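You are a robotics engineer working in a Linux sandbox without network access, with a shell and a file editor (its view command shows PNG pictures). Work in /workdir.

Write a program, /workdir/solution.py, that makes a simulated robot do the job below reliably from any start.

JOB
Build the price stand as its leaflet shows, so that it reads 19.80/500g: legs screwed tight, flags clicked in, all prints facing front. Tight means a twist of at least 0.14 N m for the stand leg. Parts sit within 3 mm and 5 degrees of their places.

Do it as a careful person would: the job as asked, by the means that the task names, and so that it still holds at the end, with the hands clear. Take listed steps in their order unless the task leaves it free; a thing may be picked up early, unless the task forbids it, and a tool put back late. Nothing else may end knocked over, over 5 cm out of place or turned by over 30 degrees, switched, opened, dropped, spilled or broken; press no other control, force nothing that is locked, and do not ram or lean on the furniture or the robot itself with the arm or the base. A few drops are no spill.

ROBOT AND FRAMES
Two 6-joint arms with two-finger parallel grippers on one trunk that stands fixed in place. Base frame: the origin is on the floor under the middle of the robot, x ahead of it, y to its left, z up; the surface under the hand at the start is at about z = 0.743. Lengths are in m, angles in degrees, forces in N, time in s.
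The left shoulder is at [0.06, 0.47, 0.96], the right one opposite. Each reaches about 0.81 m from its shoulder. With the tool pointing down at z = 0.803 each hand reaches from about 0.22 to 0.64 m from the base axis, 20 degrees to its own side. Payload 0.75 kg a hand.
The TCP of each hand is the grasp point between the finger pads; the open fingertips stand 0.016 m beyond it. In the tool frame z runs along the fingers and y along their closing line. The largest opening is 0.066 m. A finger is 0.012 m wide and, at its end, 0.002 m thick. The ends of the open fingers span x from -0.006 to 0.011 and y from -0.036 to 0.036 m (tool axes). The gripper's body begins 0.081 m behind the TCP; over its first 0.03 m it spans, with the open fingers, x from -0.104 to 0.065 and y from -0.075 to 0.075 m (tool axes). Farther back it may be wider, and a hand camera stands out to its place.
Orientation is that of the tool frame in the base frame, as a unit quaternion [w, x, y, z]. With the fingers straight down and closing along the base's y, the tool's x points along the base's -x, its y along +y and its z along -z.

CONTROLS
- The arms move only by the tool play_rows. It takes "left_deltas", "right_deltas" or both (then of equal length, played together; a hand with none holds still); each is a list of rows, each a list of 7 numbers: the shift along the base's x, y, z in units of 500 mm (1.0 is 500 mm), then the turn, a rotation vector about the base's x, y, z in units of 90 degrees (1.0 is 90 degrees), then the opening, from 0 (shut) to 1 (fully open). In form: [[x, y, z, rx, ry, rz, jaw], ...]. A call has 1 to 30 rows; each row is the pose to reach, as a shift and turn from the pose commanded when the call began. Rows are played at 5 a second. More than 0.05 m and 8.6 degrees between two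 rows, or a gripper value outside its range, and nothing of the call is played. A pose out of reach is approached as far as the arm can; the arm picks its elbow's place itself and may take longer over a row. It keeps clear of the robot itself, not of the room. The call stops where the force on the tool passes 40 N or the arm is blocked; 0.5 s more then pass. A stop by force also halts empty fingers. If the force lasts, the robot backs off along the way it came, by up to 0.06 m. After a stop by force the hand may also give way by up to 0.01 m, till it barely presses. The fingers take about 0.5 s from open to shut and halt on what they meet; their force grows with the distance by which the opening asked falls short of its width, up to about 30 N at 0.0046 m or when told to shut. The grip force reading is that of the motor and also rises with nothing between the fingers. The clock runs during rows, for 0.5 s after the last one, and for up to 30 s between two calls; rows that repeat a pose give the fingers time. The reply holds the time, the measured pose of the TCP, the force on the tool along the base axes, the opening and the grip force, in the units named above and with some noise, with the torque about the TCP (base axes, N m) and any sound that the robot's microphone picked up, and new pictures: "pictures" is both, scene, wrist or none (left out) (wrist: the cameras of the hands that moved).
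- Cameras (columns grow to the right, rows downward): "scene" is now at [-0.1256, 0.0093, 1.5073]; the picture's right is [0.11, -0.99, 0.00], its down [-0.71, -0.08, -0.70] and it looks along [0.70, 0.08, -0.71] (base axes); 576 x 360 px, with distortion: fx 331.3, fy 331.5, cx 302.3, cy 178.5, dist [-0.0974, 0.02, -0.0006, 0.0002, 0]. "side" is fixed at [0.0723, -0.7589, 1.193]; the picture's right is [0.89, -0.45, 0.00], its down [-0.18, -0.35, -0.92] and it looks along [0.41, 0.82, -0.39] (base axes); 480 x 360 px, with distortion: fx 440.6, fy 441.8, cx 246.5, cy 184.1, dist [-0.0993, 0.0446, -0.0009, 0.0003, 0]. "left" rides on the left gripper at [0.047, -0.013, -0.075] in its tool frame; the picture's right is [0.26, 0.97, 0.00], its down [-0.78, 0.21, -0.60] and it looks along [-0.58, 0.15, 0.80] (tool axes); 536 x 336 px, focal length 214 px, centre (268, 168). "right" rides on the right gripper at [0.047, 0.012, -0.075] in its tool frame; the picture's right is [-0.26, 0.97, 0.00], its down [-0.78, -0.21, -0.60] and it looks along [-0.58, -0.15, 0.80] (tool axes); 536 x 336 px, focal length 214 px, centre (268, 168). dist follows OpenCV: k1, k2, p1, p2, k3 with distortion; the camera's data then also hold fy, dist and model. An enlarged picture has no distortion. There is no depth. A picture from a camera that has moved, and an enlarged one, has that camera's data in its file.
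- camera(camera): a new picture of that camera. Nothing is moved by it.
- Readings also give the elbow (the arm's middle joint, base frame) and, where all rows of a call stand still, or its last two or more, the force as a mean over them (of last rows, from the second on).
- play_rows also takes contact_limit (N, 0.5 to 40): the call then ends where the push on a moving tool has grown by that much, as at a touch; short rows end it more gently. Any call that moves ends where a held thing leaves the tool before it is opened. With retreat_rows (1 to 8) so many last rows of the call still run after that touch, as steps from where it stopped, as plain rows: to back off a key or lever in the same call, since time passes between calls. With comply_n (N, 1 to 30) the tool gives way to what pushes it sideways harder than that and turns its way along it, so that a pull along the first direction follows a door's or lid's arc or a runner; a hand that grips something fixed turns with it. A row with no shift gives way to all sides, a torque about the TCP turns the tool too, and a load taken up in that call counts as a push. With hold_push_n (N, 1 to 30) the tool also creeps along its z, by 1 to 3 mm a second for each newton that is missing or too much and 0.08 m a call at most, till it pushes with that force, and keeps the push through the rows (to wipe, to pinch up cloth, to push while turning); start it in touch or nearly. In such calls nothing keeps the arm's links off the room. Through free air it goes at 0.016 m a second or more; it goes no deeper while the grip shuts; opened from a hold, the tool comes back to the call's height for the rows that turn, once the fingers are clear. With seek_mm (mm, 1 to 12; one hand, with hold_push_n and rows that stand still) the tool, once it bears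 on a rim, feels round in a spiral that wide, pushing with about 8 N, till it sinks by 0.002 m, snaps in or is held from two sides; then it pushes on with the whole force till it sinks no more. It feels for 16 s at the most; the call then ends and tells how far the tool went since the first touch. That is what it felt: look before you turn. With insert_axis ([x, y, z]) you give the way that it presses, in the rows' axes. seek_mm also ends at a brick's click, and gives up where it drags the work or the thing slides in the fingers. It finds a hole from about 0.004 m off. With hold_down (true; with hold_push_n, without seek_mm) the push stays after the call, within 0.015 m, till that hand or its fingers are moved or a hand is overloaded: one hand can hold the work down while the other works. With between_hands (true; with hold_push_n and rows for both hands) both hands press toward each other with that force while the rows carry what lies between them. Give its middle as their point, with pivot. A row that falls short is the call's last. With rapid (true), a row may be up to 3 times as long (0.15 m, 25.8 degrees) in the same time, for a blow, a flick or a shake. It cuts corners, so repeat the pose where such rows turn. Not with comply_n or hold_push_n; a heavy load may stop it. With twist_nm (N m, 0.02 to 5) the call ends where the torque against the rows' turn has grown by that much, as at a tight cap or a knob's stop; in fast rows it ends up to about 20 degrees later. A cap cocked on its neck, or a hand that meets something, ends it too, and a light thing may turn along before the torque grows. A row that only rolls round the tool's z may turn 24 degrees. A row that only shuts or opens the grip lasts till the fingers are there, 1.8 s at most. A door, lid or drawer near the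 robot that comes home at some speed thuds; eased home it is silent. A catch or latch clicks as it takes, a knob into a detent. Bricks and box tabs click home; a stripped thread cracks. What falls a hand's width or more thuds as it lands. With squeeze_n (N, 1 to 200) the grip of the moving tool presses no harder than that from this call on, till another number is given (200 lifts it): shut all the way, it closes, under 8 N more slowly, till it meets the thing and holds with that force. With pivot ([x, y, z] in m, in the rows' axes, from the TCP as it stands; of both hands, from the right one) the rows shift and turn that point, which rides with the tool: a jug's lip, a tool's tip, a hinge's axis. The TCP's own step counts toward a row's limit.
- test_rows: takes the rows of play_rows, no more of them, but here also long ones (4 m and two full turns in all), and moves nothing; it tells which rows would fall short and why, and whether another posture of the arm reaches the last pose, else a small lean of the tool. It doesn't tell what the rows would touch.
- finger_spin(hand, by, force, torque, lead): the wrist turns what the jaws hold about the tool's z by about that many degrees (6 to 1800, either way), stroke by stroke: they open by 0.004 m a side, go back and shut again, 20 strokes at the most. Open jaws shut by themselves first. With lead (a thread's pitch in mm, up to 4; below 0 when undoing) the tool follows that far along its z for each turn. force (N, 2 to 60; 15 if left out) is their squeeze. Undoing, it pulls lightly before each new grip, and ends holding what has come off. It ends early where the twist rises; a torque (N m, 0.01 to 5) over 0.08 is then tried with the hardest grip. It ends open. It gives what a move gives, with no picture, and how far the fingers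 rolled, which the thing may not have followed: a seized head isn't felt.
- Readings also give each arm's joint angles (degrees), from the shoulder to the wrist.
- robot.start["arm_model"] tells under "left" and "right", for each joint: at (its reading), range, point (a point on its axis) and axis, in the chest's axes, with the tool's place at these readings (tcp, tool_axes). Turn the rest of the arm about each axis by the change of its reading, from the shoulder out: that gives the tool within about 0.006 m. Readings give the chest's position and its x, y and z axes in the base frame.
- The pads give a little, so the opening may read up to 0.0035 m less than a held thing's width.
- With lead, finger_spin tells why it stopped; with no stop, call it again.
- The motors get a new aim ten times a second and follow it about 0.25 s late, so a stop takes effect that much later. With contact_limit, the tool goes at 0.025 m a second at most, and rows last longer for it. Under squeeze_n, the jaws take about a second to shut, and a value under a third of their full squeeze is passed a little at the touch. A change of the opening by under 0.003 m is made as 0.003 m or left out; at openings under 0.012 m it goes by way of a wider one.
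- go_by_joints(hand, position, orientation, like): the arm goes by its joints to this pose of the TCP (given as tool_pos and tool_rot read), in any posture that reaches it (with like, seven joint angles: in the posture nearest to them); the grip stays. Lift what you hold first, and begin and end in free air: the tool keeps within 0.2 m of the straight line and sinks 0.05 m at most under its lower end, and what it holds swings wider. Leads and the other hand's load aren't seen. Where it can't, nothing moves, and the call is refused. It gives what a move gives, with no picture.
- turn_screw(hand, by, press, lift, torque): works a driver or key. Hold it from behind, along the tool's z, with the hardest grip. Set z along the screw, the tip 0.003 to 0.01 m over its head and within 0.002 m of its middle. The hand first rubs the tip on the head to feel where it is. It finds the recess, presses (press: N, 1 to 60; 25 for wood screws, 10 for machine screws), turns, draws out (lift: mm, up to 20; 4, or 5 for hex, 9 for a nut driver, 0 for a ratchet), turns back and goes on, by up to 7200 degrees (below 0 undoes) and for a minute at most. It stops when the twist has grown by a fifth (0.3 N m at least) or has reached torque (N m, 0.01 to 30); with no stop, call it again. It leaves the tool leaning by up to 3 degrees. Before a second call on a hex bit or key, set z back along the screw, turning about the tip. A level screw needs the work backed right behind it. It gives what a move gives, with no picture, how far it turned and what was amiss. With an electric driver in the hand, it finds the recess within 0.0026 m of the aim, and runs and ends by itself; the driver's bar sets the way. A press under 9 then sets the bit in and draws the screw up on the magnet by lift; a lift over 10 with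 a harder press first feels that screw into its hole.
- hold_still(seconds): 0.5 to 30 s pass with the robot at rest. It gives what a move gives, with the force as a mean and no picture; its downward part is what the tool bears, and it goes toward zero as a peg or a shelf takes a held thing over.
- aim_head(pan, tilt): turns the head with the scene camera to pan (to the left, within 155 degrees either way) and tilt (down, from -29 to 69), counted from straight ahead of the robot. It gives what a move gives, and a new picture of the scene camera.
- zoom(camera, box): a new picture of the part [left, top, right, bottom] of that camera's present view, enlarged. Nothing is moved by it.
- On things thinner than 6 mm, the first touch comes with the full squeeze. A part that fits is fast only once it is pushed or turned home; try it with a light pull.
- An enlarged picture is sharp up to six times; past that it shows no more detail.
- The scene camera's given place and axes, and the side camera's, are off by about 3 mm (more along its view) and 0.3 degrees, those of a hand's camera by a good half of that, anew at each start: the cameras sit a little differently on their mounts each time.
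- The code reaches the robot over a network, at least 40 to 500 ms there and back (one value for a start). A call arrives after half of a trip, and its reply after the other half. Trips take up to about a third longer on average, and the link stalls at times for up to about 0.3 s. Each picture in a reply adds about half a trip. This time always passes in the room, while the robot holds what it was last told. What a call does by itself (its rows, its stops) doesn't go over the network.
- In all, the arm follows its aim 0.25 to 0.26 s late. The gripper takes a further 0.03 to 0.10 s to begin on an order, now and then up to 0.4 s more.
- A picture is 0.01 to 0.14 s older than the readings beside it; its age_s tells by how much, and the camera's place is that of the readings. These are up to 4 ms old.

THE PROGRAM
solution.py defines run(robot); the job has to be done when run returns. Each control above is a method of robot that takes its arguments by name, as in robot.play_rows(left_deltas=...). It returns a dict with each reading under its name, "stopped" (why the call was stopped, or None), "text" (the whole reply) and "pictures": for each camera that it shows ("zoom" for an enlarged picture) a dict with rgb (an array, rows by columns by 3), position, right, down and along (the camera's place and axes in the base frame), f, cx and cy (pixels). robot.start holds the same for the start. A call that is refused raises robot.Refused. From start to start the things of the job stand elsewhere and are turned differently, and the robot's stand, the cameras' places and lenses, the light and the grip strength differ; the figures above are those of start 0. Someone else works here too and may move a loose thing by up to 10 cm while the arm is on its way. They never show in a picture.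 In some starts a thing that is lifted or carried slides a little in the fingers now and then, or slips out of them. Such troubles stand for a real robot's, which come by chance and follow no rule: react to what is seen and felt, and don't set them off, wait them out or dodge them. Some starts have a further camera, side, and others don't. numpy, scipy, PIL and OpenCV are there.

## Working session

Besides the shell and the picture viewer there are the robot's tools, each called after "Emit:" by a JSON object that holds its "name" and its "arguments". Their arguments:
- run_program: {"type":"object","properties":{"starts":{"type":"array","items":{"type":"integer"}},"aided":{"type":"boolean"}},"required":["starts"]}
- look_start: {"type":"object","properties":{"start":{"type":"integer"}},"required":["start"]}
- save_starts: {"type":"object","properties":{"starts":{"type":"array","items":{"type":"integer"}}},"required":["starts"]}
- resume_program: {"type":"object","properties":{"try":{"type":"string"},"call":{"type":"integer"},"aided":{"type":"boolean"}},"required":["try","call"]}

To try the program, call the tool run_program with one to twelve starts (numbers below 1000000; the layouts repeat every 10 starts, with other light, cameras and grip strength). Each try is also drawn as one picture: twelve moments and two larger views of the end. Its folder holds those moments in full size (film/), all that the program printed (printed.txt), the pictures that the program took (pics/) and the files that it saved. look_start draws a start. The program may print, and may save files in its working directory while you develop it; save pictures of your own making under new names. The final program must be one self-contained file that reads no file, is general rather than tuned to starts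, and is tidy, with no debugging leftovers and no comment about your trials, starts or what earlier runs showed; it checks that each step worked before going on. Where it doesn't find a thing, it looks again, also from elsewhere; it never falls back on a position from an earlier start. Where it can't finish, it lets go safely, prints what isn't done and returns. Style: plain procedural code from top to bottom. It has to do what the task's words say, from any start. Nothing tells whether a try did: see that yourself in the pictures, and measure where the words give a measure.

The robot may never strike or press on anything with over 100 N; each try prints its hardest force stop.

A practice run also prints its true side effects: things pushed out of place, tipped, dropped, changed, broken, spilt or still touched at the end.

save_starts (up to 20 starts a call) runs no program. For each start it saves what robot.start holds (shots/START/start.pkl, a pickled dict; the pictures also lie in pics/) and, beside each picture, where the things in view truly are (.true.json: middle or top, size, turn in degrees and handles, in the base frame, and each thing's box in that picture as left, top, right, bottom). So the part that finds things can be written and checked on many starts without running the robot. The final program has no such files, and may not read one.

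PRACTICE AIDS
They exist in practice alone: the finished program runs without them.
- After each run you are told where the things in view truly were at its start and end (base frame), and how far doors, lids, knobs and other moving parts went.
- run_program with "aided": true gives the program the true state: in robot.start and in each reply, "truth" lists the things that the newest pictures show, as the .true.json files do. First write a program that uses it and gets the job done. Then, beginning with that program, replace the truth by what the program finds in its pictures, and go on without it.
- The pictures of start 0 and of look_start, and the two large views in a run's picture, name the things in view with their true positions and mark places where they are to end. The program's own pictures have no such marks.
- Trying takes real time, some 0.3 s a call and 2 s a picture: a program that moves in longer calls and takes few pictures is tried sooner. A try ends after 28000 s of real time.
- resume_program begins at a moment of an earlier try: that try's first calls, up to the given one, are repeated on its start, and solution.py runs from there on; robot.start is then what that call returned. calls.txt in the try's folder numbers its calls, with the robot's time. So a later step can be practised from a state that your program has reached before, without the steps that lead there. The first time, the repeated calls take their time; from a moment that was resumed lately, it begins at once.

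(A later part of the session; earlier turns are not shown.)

Emit:
{"name": "run_program", "arguments": {"starts": [286,287,289,290,291,292,293,294]}}

```text
start 286: the program ran to its end; ended at 1632 s after 1020 calls; force stops 0; side effects: none; picture: runs/062_start286/film.png
truly, at the start (base frame, m): tile rail middle [0.535, -0.01, 0.768], turned -90.0 degrees; yuan tile middle [0.311, -0.184, 0.779], turned 46.0 degrees; number one tile middle [0.604, 0.117, 0.779], turned -179.0 degrees; number nine tile middle [0.328, -0.117, 0.779], turned -4.0 degrees; point tile middle [0.571, -0.235, 0.78], turned -90.0 degrees; number eight tile middle [0.298, 0.256, 0.771], turned 52.0 degrees; number zero tile middle [0.631, -0.329, 0.745], turned 5.0 degrees; weight tile middle [0.455, 0.215, 0.78], turned -90.0 degrees; red name card middle [0.595, -0.01, 0.814], turned -90.0 degrees; stand leg middle [0.366, 0.143, 0.762], turned -135.0 degrees; stand leg middle [0.355, -0.165, 0.782], turned -90.0 degrees; orange star flag middle [0.33, 0.05, 0.832], turned -90.0 degrees; green round flag middle [0.33, -0.07, 0.831], turned -90.0 degrees; number five tile middle [0.339, -0.235, 0.78], turned -90.0 degrees; number three tile middle [0.397, 0.215, 0.78], turned -90.0 degrees; stand foot middle [0.43, -0.01, 0.763], turned -90.0 degrees
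truly, at the end (base frame, m): tile rail middle [0.43, -0.01, 0.83], turned -90.0 degrees; yuan tile middle [0.421, 0.093, 0.861], turned -90.0 degrees; number one tile middle [0.421, 0.058, 0.861], turned -90.0 degrees; number nine tile middle [0.421, 0.025, 0.861], turned -90.0 degrees; point tile middle [0.421, -0.003, 0.861], turned -90.0 degrees; number eight tile middle [0.421, -0.03, 0.861], turned -90.0 degrees; number zero tile middle [0.421, -0.064, 0.861], turned -90.0 degrees; weight tile middle [0.42, -0.105, 0.861], turned -90.0 degrees; red name card middle [0.441, -0.01, 0.895], turned -90.0 degrees; stand leg middle [0.431, 0.07, 0.795], turned 47.0 degrees; stand leg middle [0.43, -0.09, 0.795], turned 107.0 degrees; orange star flag middle [0.431, 0.126, 0.913], turned -91.0 degrees; green round flag middle [0.429, -0.146, 0.911], turned -90.0 degrees; clear divider middle [0.39, -0.436, 0.79], turned 0.0 degrees; clear divider middle [0.39, -0.398, 0.79], turned 0.0 degrees; clear divider middle [0.39, -0.474, 0.79], turned 0.0 degrees
The price stand is built.

start 287: the program ran to its end; ended at 1240 s after 864 calls; force stops 0; side effects: none; picture: runs/062_start287/film.png
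truly, at the start (base frame, m): tile rail middle [0.561, -0.051, 0.769], turned -91.0 degrees; yuan tile middle [0.475, -0.328, 0.771], turned 34.0 degrees; number one tile middle [0.612, 0.135, 0.78], turned 32.0 degrees; number nine tile middle [0.348, -0.069, 0.779], turned 88.0 degrees; point tile middle [0.621, -0.265, 0.781], turned -90.0 degrees; number eight tile middle [0.5, 0.132, 0.779], turned -10.0 degrees; number zero tile middle [0.588, -0.337, 0.771], turned 17.0 degrees; weight tile middle [0.505, 0.185, 0.78], turned -90.0 degrees; red name card middle [0.645, -0.04, 0.815], turned -90.0 degrees; stand leg middle [0.393, 0.122, 0.762], turned 94.0 degrees; stand leg middle [0.405, -0.195, 0.783], turned -90.0 degrees; orange star flag middle [0.38, 0.02, 0.833], turned -90.0 degrees; green round flag middle [0.38, -0.1, 0.831], turned -90.0 degrees; number three tile middle [0.447, 0.185, 0.78], turned -90.0 degrees; number five tile middle [0.389, -0.265, 0.78], turned -90.0 degrees; stand foot middle [0.48, -0.04, 0.763], turned -90.0 degrees
truly, at the end (base frame, m): tile rail middle [0.477, -0.039, 0.83], turned -89.0 degrees; yuan tile middle [0.467, 0.063, 0.861], turned -89.0 degrees; number one tile middle [0.467, 0.029, 0.861], turned -89.0 degrees; number nine tile middle [0.468, -0.005, 0.861], turned -89.0 degrees; point tile middle [0.468, -0.031, 0.861], turned -89.0 degrees; number eight tile middle [0.469, -0.059, 0.861], turned -89.0 degrees; number zero tile middle [0.469, -0.092, 0.861], turned -89.0 degrees; weight tile middle [0.469, -0.133, 0.861], turned -90.0 degrees; red name card middle [0.488, -0.038, 0.895], turned -89.0 degrees; stand leg middle [0.477, 0.042, 0.795], turned 112.0 degrees; stand leg middle [0.479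, -0.118, 0.795], turned -87.0 degrees; orange star flag middle [0.476, 0.097, 0.913], turned -90.0 degrees; green round flag middle [0.479, -0.175, 0.911], turned -89.0 degrees; clear divider middle [0.44, -0.448, 0.79], turned 0.0 degrees; clear divider middle [0.44, -0.41, 0.79], turned 0.0 degrees; clear divider middle [0.44, -0.486, 0.79], turned 0.0 degrees
The price stand is built.

start 289: the program ran to its end; ended at 1309 s after 804 calls; force stops 0; side effects: none; picture: runs/062_start289/film.png
truly, at the start (base frame, m): tile rail middle [0.535, 0.09, 0.768], turned -90.0 degrees; yuan tile middle [0.307, -0.115, 0.779], turned 69.0 degrees; number one tile middle [0.455, 0.262, 0.779], turned 42.0 degrees; number nine tile middle [0.298, -0.036, 0.779], turned 128.0 degrees; point tile middle [0.571, -0.135, 0.78], turned -90.0 degrees; number eight tile middle [0.535, 0.269, 0.779], turned 121.0 degrees; number zero tile middle [0.302, -0.159, 0.779], turned -99.0 degrees; weight tile middle [0.455, 0.315, 0.78], turned -90.0 degrees; red name card middle [0.595, 0.09, 0.814], turned -90.0 degrees; stand leg middle [0.354, 0.252, 0.762], turned -87.0 degrees; stand leg middle [0.378, -0.076, 0.764], turned 22.0 degrees; orange star flag middle [0.33, 0.15, 0.832], turned -90.0 degrees; green round flag middle [0.33, 0.03, 0.831], turned -90.0 degrees; number five tile middle [0.339, -0.135, 0.78], turned -90.0 degrees; clear divider middle [0.39, -0.26, 0.79], turned 0.0 degrees; clear divider middle [0.39, -0.298, 0.79], turned 0.0 degrees
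truly, at the end (base frame, m): tile rail middle [0.431, 0.09, 0.83], turned -90.0 degrees; yuan tile middle [0.422, 0.192, 0.861], turned -90.0 degrees; number one tile middle [0.422, 0.158, 0.861], turned -90.0 degrees; number nine tile middle [0.422, 0.124, 0.861], turned -90.0 degrees; point tile middle [0.422, 0.097, 0.861], turned -90.0 degrees; number eight tile middle [0.422, 0.07, 0.861], turned -90.0 degrees; number zero tile middle [0.422, 0.036, 0.861], turned -90.0 degrees; weight tile middle [0.422, -0.006, 0.861], turned -90.0 degrees; red name card middle [0.442, 0.089, 0.895], turned -90.0 degrees; stand leg middle [0.431, 0.17, 0.795], turned 149.0 degrees; stand leg middle [0.431, 0.01, 0.795], turned -114.0 degrees; orange star flag middle [0.431, 0.226, 0.913], turned -90.0 degrees; green round flag middle [0.431, -0.046, 0.911], turned -90.0 degrees; purple price tag middle [0.335, -0.45, 0.768], turned -90.0 degrees; clear divider middle [0.39, -0.374, 0.79], turned 0.0 degrees; clear divider middle [0.39, -0.336, 0.79], turned 0.0 degrees
The price stand is built.

start 290: the program ran to its end; ended at 1580 s after 1033 calls; force stops 0; side effects: none; picture: runs/062_start290/film.png
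truly, at the start (base frame, m): tile rail middle [0.535, -0.01, 0.768], turned -90.0 degrees; yuan tile middle [0.656, -0.183, 0.748], turned -71.0 degrees; number one tile middle [0.309, -0.016, 0.779], turned 176.0 degrees; number nine tile middle [0.382, -0.298, 0.771], turned -136.0 degrees; point tile middle [0.571, -0.235, 0.78], turned -90.0 degrees; number eight tile middle [0.599, 0.136, 0.779], turned -174.0 degrees; number zero tile middle [0.625, -0.064, 0.771], turned -108.0 degrees; weight tile middle [0.455, 0.215, 0.78], turned -90.0 degrees; red name card middle [0.595, -0.01, 0.814], turned -90.0 degrees; stand leg middle [0.354, 0.127, 0.762], turned -173.0 degrees; stand leg middle [0.355, -0.165, 0.782], turned -90.0 degrees; orange star flag middle [0.33, 0.05, 0.832], turned -90.0 degrees; green round flag middle [0.33, -0.07, 0.831], turned -90.0 degrees; number five tile middle [0.339, -0.235, 0.78], turned -90.0 degrees; number three tile middle [0.397, 0.215, 0.78], turned -90.0 degrees; stand foot middle [0.43, -0.01, 0.763], turned -90.0 degrees
truly, at the end (base frame, m): tile rail middle [0.43, -0.012, 0.83], turned -90.0 degrees; yuan tile middle [0.422, 0.091, 0.861], turned -91.0 degrees; number one tile middle [0.422, 0.057, 0.861], turned -90.0 degrees; number nine tile middle [0.421, 0.022, 0.861], turned -90.0 degrees; point tile middle [0.421, -0.005, 0.861], turned -90.0 degrees; number eight tile middle [0.421, -0.031, 0.861], turned -91.0 degrees; number zero tile middle [0.421, -0.065, 0.861], turned -90.0 degrees; weight tile middle [0.42, -0.106, 0.861], turned -91.0 degrees; red name card middle [0.441, -0.011, 0.895], turned -90.0 degrees; stand leg middle [0.431, 0.068, 0.795], turned 83.0 degrees; stand leg middle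 [0.43, -0.092, 0.795], turned 21.0 degrees; orange star flag middle [0.431, 0.124, 0.913], turned -91.0 degrees; green round flag middle [0.429, -0.148, 0.911], turned -90.0 degrees; clear divider middle [0.39, -0.436, 0.79], turned 0.0 degrees; clear divider middle [0.39, -0.398, 0.79], turned 0.0 degrees; clear divider middle [0.39, -0.474, 0.79], turned 0.0 degrees
The price stand is built.

start 291: the program ran to its end; ended at 631 s after 367 calls; force stops 0; side effects: none; picture: runs/062_start291/film.png
truly, at the start (base frame, m): tile rail middle [0.535, -0.01, 0.768], turned -90.0 degrees; yuan tile middle [0.414, -0.189, 0.779], turned 123.0 degrees; number one tile middle [0.659, 0.212, 0.748], turned -84.0 degrees; number nine tile middle [0.527, -0.188, 0.779], turned -118.0 degrees; point tile middle [0.571, -0.235, 0.78], turned -90.0 degrees; number eight tile middle [0.471, 0.266, 0.771], turned -22.0 degrees; number zero tile middle [0.308, -0.139, 0.779], turned -67.0 degrees; weight tile middle [0.455, 0.215, 0.78], turned -90.0 degrees; red name card middle [0.595, -0.01, 0.814], turned -90.0 degrees; stand leg middle [0.359, 0.123, 0.762], turned -84.0 degrees; stand leg middle [0.369, -0.157, 0.762], turned -70.0 degrees; orange star flag middle [0.33, 0.05, 0.832], turned -90.0 degrees; green round flag middle [0.33, -0.07, 0.831], turned -90.0 degrees; number five tile middle [0.339, -0.235, 0.78], turned -90.0 degrees; number three tile middle [0.397, 0.215, 0.78], turned -90.0 degrees; stand foot middle [0.43, -0.01, 0.763], turned -90.0 degrees
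truly, at the end (base frame, m): tile rail middle [0.514, 0.007, 0.775], turned -75.0 degrees; yuan tile middle [0.414, -0.189, 0.779], turned 123.0 degrees; number one tile middle [0.659, 0.212, 0.748], turned -84.0 degrees; number nine tile middle [0.528, -0.188, 0.779], turned -118.0 degrees; point tile middle [0.571, -0.235, 0.78], turned -90.0 degrees; number eight tile middle [0.471, 0.266, 0.771], turned -22.0 degrees; number zero tile middle [0.308, -0.139, 0.779], turned -67.0 degrees; weight tile middle [0.456, 0.215, 0.78], turned -90.0 degrees; red name card middle [0.595, -0.01, 0.814], turned -90.0 degrees; stand leg middle [0.43, 0.071, 0.795], turned 32.0 degrees; stand leg middle [0.431, -0.089, 0.795], turned -82.0 degrees; orange star flag middle [0.33, 0.05, 0.832], turned -90.0 degrees; green round flag middle [0.33, -0.07, 0.831], turned -90.0 degrees; clear divider middle [0.39, -0.436, 0.79], turned 0.0 degrees; clear divider middle [0.39, -0.398, 0.79], turned 0.0 degrees; clear divider middle [0.39, -0.474, 0.79], turned 0.0 degrees
Not done: rail, yuan, one, nine, point, eight, zero, weight, card, star, round

start 292: the program ran to its end; ended at 1424 s after 870 calls; force stops 0; side effects: none; picture: runs/062_start292/film.png
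truly, at the start (base frame, m): tile rail middle [0.535, 0.04, 0.768], turned -90.0 degrees; yuan tile middle [0.403, -0.245, 0.771], turned 63.0 degrees; number one tile middle [0.583, 0.203, 0.779], turned -119.0 degrees; number nine tile middle [0.417, -0.125, 0.779], turned -20.0 degrees; point tile middle [0.571, -0.185, 0.78], turned -90.0 degrees; number eight tile middle [0.279, -0.034, 0.768], turned 90.0 degrees; number zero tile middle [0.473, -0.24, 0.771], turned -164.0 degrees; weight tile middle [0.455, 0.265, 0.78], turned -90.0 degrees; red name card middle [0.595, 0.04, 0.814], turned -90.0 degrees; stand leg middle [0.329, 0.177, 0.762], turned -153.0 degrees; stand leg middle [0.344, -0.127, 0.762], turned -84.0 degrees; orange star flag middle [0.33, 0.1, 0.832], turned -90.0 degrees; green round flag middle [0.33, -0.02, 0.831], turned -90.0 degrees; number three tile middle [0.397, 0.265, 0.78], turned -90.0 degrees; number five tile middle [0.339, -0.185, 0.78], turned -90.0 degrees; stand foot middle [0.43, 0.04, 0.763], turned -90.0 degrees
truly, at the end (base frame, m): tile rail middle [0.428, 0.038, 0.83], turned -91.0 degrees; yuan tile middle [0.421, 0.14, 0.861], turned -91.0 degrees; number one tile middle [0.421, 0.106, 0.861], turned -91.0 degrees; number nine tile middle [0.42, 0.072, 0.861], turned -91.0 degrees; point tile middle [0.42, 0.046, 0.861], turned -91.0 degrees; number eight tile middle [0.419, 0.018, 0.861], turned -91.0 degrees; number zero tile middle [0.419, -0.015, 0.861], turned -91.0 degrees; weight tile middle [0.418, -0.056, 0.861], turned -91.0 degrees; red name card middle [0.439, 0.038, 0.895], turned -91.0 degrees; stand leg middle [0.43, 0.119, 0.795], turned 46.0 degrees; stand leg middle [0.427, -0.041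, 0.795], turned -80.0 degrees; orange star flag middle [0.431, 0.174, 0.913], turned -91.0 degrees; green round flag middle [0.426, -0.098, 0.911], turned -91.0 degrees; clear divider middle [0.39, -0.424, 0.79], turned 0.0 degrees; clear divider middle [0.39, -0.386, 0.79], turned 0.0 degrees; purple price tag middle [0.335, -0.5, 0.768], turned -90.0 degrees
The price stand is built.

start 293: the program ran to its end; ended at 4117 s after 2194 calls; force stops 0; side effects: none; picture: runs/062_start293/film.png
truly, at the start (base frame, m): tile rail middle [0.535, -0.01, 0.768], turned -90.0 degrees; yuan tile middle [0.529, -0.32, 0.764], turned 161.0 degrees; number one tile middle [0.36, 0.278, 0.771], turned -127.0 degrees; number nine tile middle [0.303, -0.171, 0.779], turned 91.0 degrees; point tile middle [0.571, -0.235, 0.78], turned -90.0 degrees; number eight tile middle [0.251, 0.133, 0.745], turned 91.0 degrees; number zero tile middle [0.657, -0.208, 0.748], turned -79.0 degrees; weight tile middle [0.455, 0.215, 0.78], turned -90.0 degrees; red name card middle [0.595, -0.01, 0.814], turned -90.0 degrees; stand leg middle [0.355, 0.145, 0.782], turned -90.0 degrees; stand leg middle [0.355, -0.165, 0.782], turned -90.0 degrees; orange star flag middle [0.33, 0.05, 0.832], turned -90.0 degrees; green round flag middle [0.33, -0.07, 0.831], turned -90.0 degrees; number five tile middle [0.339, -0.235, 0.78], turned -90.0 degrees; number three tile middle [0.397, 0.215, 0.78], turned -90.0 degrees; clear divider middle [0.39, -0.36, 0.79], turned 0.0 degrees
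truly, at the end (base frame, m): tile rail middle [0.535, -0.01, 0.768], turned -90.0 degrees; yuan tile middle [0.529, -0.32, 0.764], turned 161.0 degrees; number one tile middle [0.36, 0.278, 0.771], turned -127.0 degrees; number nine tile middle [0.303, -0.171, 0.779], turned 91.0 degrees; point tile middle [0.571, -0.235, 0.78], turned -90.0 degrees; number eight tile middle [0.251, 0.133, 0.745], turned 91.0 degrees; number zero tile middle [0.657, -0.208, 0.748], turned -79.0 degrees; weight tile middle [0.455, 0.215, 0.78], turned -90.0 degrees; red name card middle [0.595, -0.01, 0.814], turned -90.0 degrees; stand leg middle [0.441, 0.486, 0.757], turned 83.0 degrees; stand leg middle [0.43, 0.07, 0.795], turned -129.0 degrees; orange star flag middle [0.33, 0.05, 0.832], turned -90.0 degrees; green round flag middle [0.33, -0.07, 0.831], turned -90.0 degrees; clear divider middle [0.39, -0.436, 0.79], turned 0.0 degrees; clear divider middle [0.39, -0.398, 0.79], turned 0.0 degrees; clear divider middle [0.39, -0.474, 0.79], turned 0.0 degrees
Not done: right leg, rail, yuan, one, nine, point, eight, zero, weight, card, star, round

start 294: the program ran to its end; ended at 1364 s after 934 calls; force stops 0; side effects: none; picture: runs/062_start294/film.png
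truly, at the start (base frame, m): tile rail middle [0.535, 0.09, 0.768], turned -90.0 degrees; yuan tile middle [0.446, -0.072, 0.779], turned 141.0 degrees; number one tile middle [0.486, 0.245, 0.779], turned 69.0 degrees; number nine tile middle [0.603, -0.225, 0.761], turned -165.0 degrees; point tile middle [0.571, -0.135, 0.78], turned -90.0 degrees; number eight tile middle [0.371, 0.37, 0.771], turned -50.0 degrees; number zero tile middle [0.376, -0.051, 0.779], turned -173.0 degrees; weight tile middle [0.455, 0.315, 0.78], turned -90.0 degrees; red name card middle [0.595, 0.09, 0.814], turned -90.0 degrees; stand leg middle [0.355, 0.245, 0.782], turned -90.0 degrees; stand leg middle [0.373, -0.084, 0.763], turned -20.0 degrees; orange star flag middle [0.33, 0.15, 0.832], turned -90.0 degrees; green round flag middle [0.33, 0.03, 0.831], turned -90.0 degrees; number five tile middle [0.339, -0.135, 0.78], turned -90.0 degrees; clear divider middle [0.39, -0.26, 0.79], turned 0.0 degrees; clear divider middle [0.39, -0.298, 0.79], turned 0.0 degrees
truly, at the end (base frame, m): tile rail middle [0.427, 0.09, 0.83], turned -92.0 degrees; yuan tile middle [0.422, 0.192, 0.861], turned -92.0 degrees; number one tile middle [0.421, 0.158, 0.861], turned -92.0 degrees; number nine tile middle [0.419, 0.124, 0.861], turned -92.0 degrees; point tile middle [0.418, 0.098, 0.861], turned -93.0 degrees; number eight tile middle [0.417, 0.07, 0.861], turned -92.0 degrees; number zero tile middle [0.416, 0.037, 0.861], turned -92.0 degrees; weight tile middle [0.414, -0.004, 0.861], turned -92.0 degrees; red name card middle [0.438, 0.09, 0.895], turned -92.0 degrees; stand leg middle [0.43, 0.171, 0.795], turned 42.0 degrees; stand leg middle [0.424, 0.011, 0.795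], turned -66.0 degrees; orange star flag middle [0.432, 0.226, 0.913], turned -92.0 degrees; green round flag middle [0.422, -0.045, 0.911], turned -92.0 degrees; purple price tag middle [0.335, -0.45, 0.768], turned -90.0 degrees; clear divider middle [0.39, -0.374, 0.79], turned 0.0 degrees; clear divider middle [0.39, -0.336, 0.79], turned 0.0 degrees
The price stand is built.
```

```bash
cd /workdir; cp solution.py tmp/solution_run062.py; ls runs/062_start291; head -5 runs/062_start291/calls.txt; grep -n "left the tool\|thud\|stopped" runs/062_start291/calls.txt | cut -c1-200 | tail -12; echo; grep -n "left the tool\|thud" runs/062_start293/calls.txt | cut -c1-200 | head
```

```text
calls.txt
film
film.png
pics
printed.txt
solution.py
1 0.9 s go_by_joints
2 2.2 s play_rows
3 2.4 s zoom
4 6.3 s play_rows
5 7.2 s go_by_joints
```

View /workdir/runs/062_start291/film.png

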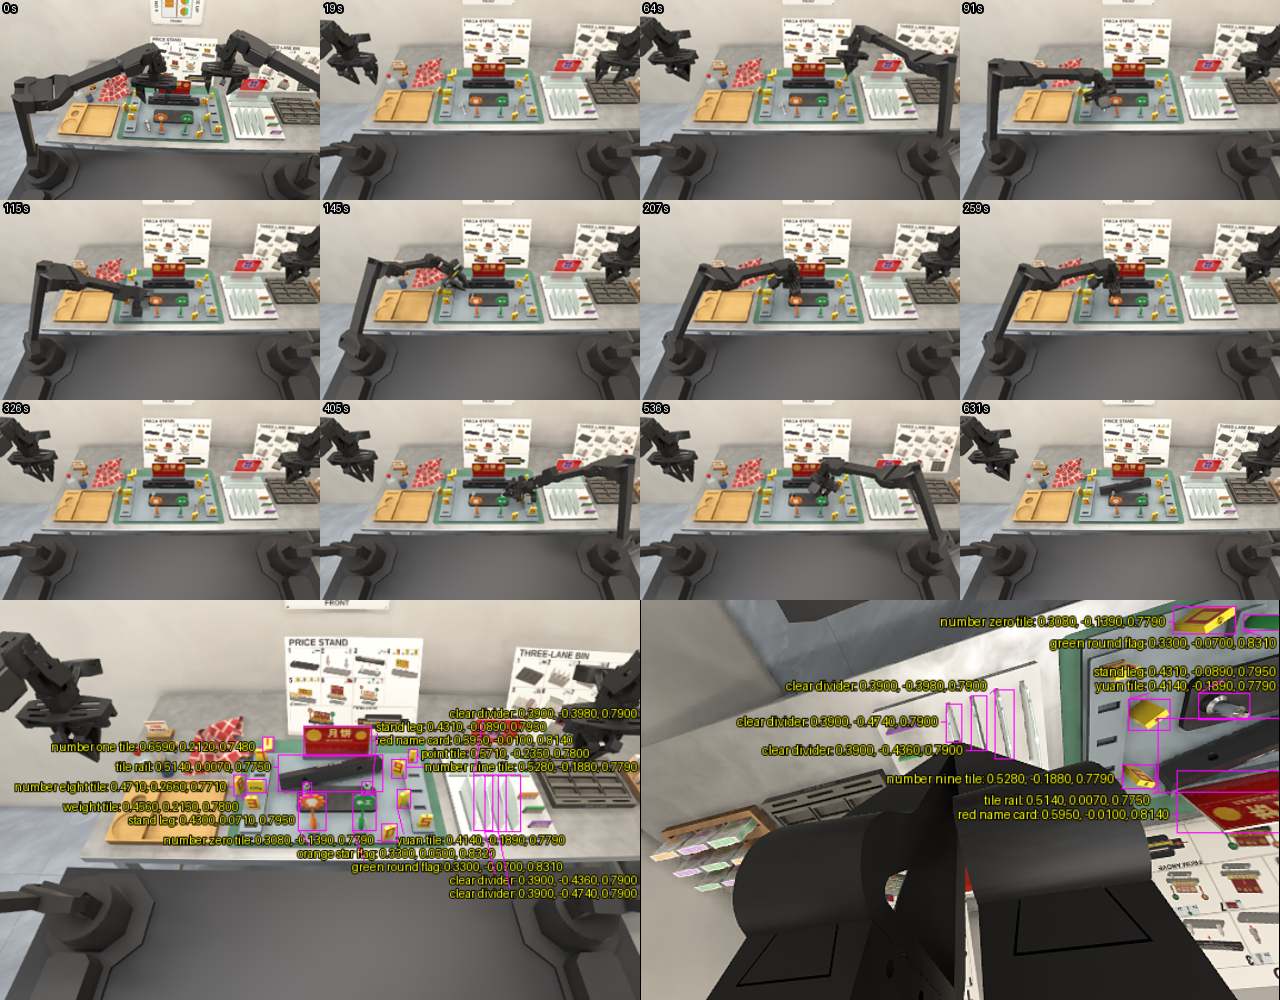

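View /workdir/runs/062_start293/film.png

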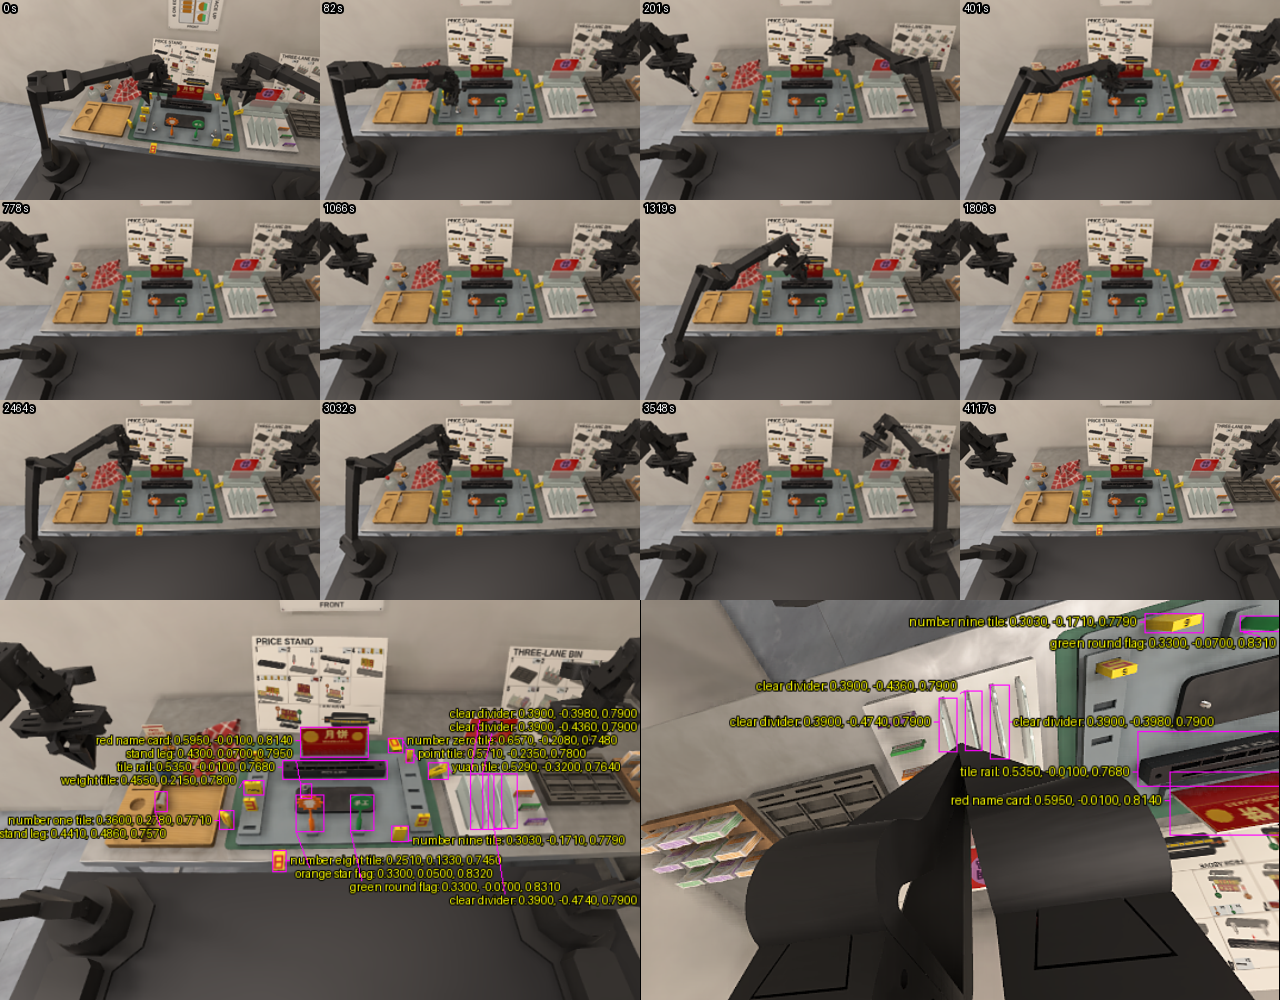

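```bash
cd /workdir; cat tmp/seq.py; awk '$2>70 && $2<420' runs/062_start293/calls.txt | awk '{printf "%s:%s:%s  ",$1,$2,substr($4,1,4)}'; echo; ls runs/062_start293/pics | head -5; awk '$2>530' runs/062_start291/calls.txt | awk '{printf "%s:%s:%s  ",$1,$2,substr($4,1,4)}'
```

```text
import sys,glob,json
from PIL import Image, ImageDraw
run,a,b,out=sys.argv[1],int(sys.argv[2]),int(sys.argv[3]),sys.argv[4]
cols=int(sys.argv[5]) if len(sys.argv)>5 else 4
W=1600//cols;H=W*10//16
fs=sorted((int(f.split('/')[-1].split('_')[0]),f) for f in glob.glob(f'runs/{run}/pics/*.png'))
fs=[(n,f) for n,f in fs if a<=n<=b]
M=Image.new('RGB',(W*cols,H*((len(fs)+cols-1)//cols)))
for k,(n,f) in enumerate(fs):
    i=Image.open(f).convert('RGB'); i.thumbnail((W,H),Image.LANCZOS)
    ImageDraw.Draw(i).text((3,3),str(n),fill=(0,0,255))
    M.paste(i,((k%cols)*W,(k//cols)*H))
M.save(out)
38:70.4:play  39:73.9:play  40:74.2:zoom  41:78.1:play  42:82.3:play  43:82.7:zoom  44:83.2:zoom  45:83.8:zoom  46:86.8:play  47:87.2:zoom  48:87.7:zoom  49:90.3:play  50:90.7:zoom  51:91.3:zoom  52:93.2:play  53:96.1:play  54:100.4:play  55:100.7:zoom  56:101.2:zoom  57:101.8:zoom  58:113.0:zoom  59:114.1:zoom  60:115.2:zoom  61:116.3:zoom  62:117.3:zoom  63:118.3:zoom  64:119.3:zoom  65:120.2:zoom  66:124.3:play  67:124.6:zoom  68:128.7:zoom  69:129.6:zoom  70:130.6:zoom  71:131.5:zoom  72:132.5:zoom  73:133.3:zoom  74:134.3:zoom  75:135.3:zoom  76:139.4:play  77:142.8:play  78:143.1:zoom  79:149.7:zoom  80:150.6:zoom  81:151.6:zoom  82:152.5:zoom  83:153.4:zoom  84:154.4:zoom  85:155.4:zoom  86:156.5:zoom  87:160.7:play  88:166.5:play  89:166.9:zoom  90:171.8:zoom  91:172.8:zoom  92:174.2:zoom  93:175.5:zoom  94:176.6:zoom  95:177.9:zoom  96:178.8:zoom  97:179.9:zoom  98:186.6:play  99:192.2:play  100:192.5:zoom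  101:201.1:zoom  102:202.2:zoom  103:203.3:zoom  104:204.4:zoom  105:205.5:zoom  106:206.5:zoom  107:207.7:zoom  108:208.5:zoom  109:214.8:play  110:219.1:play  111:219.4:zoom  112:223.4:zoom  113:224.4:zoom  114:225.4:zoom  115:226.5:zoom  116:227.7:zoom  117:228.9:zoom  118:230.0:zoom  119:230.9:zoom  120:234.0:play  121:234.3:zoom  122:237.0:zoom  123:238.1:zoom  124:238.9:zoom  125:240.0:zoom  126:240.9:zoom  127:241.8:zoom  128:242.8:zoom  129:243.7:zoom  130:248.2:play  131:248.4:zoom  132:252.4:zoom  133:253.3:zoom  134:254.2:zoom  135:255.2:zoom  136:256.1:zoom  137:257.1:zoom  138:257.9:zoom  139:258.9:zoom  140:262.9:play  141:266.4:play  142:266.7:zoom  143:272.1:zoom  144:273.1:zoom  145:274.1:zoom  146:275.0:zoom  147:276.1:zoom  148:277.1:zoom  149:278.1:zoom  150:279.1:zoom  151:282.9:play  152:283.3:zoom  153:283.8:zoom  154:284.5:zoom  155:287.5:play  156:287.8:zoom  157:288.5:zoom  158:291.0:play  159:291.4:zoom  160:291.9:zoom  161:294.1:play  162:294.4:zoom  163:294.9:zoom  164:296.9:play  165:299.7:play  166:300.0:zoom  167:300.6:zoom  168:304.9:play  169:305.2:zoom  170:305.7:zoom  171:306.3:zoom  172:307.1:zoom  173:309.8:play  174:310.1:zoom  175:310.8:zoom  176:313.6:play  177:313.9:zoom  178:314.6:zoom  179:317.2:play  180:319.3:play  181:319.6:zoom  182:320.1:zoom  183:321.3:play  184:322.8:play  185:325.6:play  186:325.9:zoom  187:326.5:zoom  188:331.4:play  189:336.9:play  190:337.2:zoom  191:337.8:zoom  192:338.3:zoom  193:341.4:play  194:341.7:zoom  195:342.3:zoom  196:344.8:play  197:346.4:play  198:352.8:play  199:356.3:play  200:357.7:play  201:362.9:play  202:366.9:play  203:367.2:zoom  204:367.7:zoom  205:369.9:play  206:371.5:play  207:376.9:play  208:380.3:play  209:381.7:play  210:387.0:play  211:390.8:play  212:391.1:zoom  213:391.7:zoom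  214:393.8:play  215:395.4:play  216:401.4:play  217:404.9:play  218:406.3:play  219:411.3:play  220:415.4:play  221:415.6:zoom  222:416.2:zoom  223:418.3:play  224:419.9:play  
000_left.json
000_left.png
000_right.json
000_right.png
000_scene.json
302:532.5:play  303:536.4:play  304:536.6:zoom  305:537.0:zoom  306:539.0:play  307:540.5:play  308:547.6:play  309:551.8:play  310:553.1:play  311:558.2:play  312:561.9:play  313:562.1:zoom  314:562.5:zoom  315:564.4:play  316:565.9:play  317:571.0:play  318:575.1:play  319:576.0:go_b  320:577.1:play  321:578.3:hold  322:579.5:hold  323:580.6:play  324:581.8:hold  325:583.0:hold  326:584.0:play  327:585.2:hold  328:586.4:hold  329:587.7:play  330:587.9:zoom  331:588.3:zoom  332:591.6:play  333:594.9:play  334:595.1:zoom  335:595.5:zoom  336:595.8:zoom  337:596.3:zoom  338:599.0:play  339:599.2:zoom  340:599.6:zoom  341:601.9:play  342:602.1:zoom  343:602.4:zoom  344:604.1:play  345:606.8:play  346:607.0:zoom  347:607.4:zoom  348:610.4:play  349:611.4:go_b  350:615.6:play  351:615.8:zoom  352:616.1:zoom  353:616.4:zoom  354:616.8:zoom  355:617.5:zoom  356:618.4:zoom  357:619.1:zoom  358:619.8:zoom  359:620.4:zoom  360:620.7:zoom  361:621.1:zoom  362:621.4:zoom  363:622.7:go_b  364:626.0:play  365:626.2:zoom  366:626.7:zoom  367:630.6:play  
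```

```bash
cd /workdir; ls runs/062_start293/pics | grep png | sed -n 1,70p | tr '\n' ' '; ls runs/062_start291/pics | grep png | tail -40 | tr '\n' ' '; cat runs/062_start291/pics/$(ls runs/062_start291/pics | grep json | tail -1) | head -c 600
```

```text
000_left.png 000_right.png 000_scene.png 000_side.png 003_zoom.png 006_zoom.png 009_zoom.png 012_scene.png 013_zoom.png 014_zoom.png 015_zoom.png 016_zoom.png 017_zoom.png 018_zoom.png 019_zoom.png 020_zoom.png 021_zoom.png 023_zoom.png 024_zoom.png 025_zoom.png 026_zoom.png 028_zoom.png 030_zoom.png 031_zoom.png 032_zoom.png 033_zoom.png 035_zoom.png 036_zoom.png 037_zoom.png 038_zoom.png 039_zoom.png 041_zoom.png 043_zoom.png 046_zoom.png 050_zoom.png 054_zoom.png 055_zoom.png 056_zoom.png 058_zoom.png 059_zoom.png 062_zoom.png 063_zoom.png 069_zoom.png 070_zoom.png 071_zoom.png 072_zoom.png 074_zoom.png 075_zoom.png 076_zoom.png 077_zoom.png 078_zoom.png 079_zoom.png 081_zoom.png 083_zoom.png 084_zoom.png 086_zoom.png 087_zoom.png 088_zoom.png 089_zoom.png 090_zoom.png 091_zoom.png 092_zoom.png 096_zoom.png 097_zoom.png 099_zoom.png 1000_zoom.png 1001_zoom.png 1002_zoom.png 1003_zoom.png 1004_zoom.png 303_zoom.png 304_zoom.png 306_zoom.png 307_zoom.png 316_zoom.png 317_zoom.png 326_zoom.png 327_zoom.png 336_zoom.png 337_zoom.png 346_zoom.png 347_zoom.png 355_zoom.png 356_zoom.png 373_zoom.png 374_zoom.png 377_zoom.png 378_zoom.png 379_zoom.png 381_zoom.png 383_zoom.png 384_zoom.png 386_zoom.png 387_zoom.png 390_zoom.png 391_zoom.png 395_zoom.png 396_zoom.png 397_zoom.png 398_zoom.png 399_zoom.png 400_zoom.png 401_zoom.png 402_zoom.png 403_zoom.png 404_zoom.png 405_zoom.png 406_zoom.png 409_zoom.png 410_zoom.png {"position": [0.4264, 0.1857, 1.033], "right": [0.0208, 0.996, -0.087], "down": [0.9344, 0.0115, 0.3559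], "along": [0.3555, -0.0887, -0.9304], "f": 301.5, "cx": 376.8, "cy": 191.2, "age_s": 0.086}
```

```bash
cd /workdir; python3 tmp/seq.py 062_start291 377 410 tmp/s.png 5; python3 tmp/seq.py 062_start293 46 92 tmp/b.png 5
```

```text
(no output)
```

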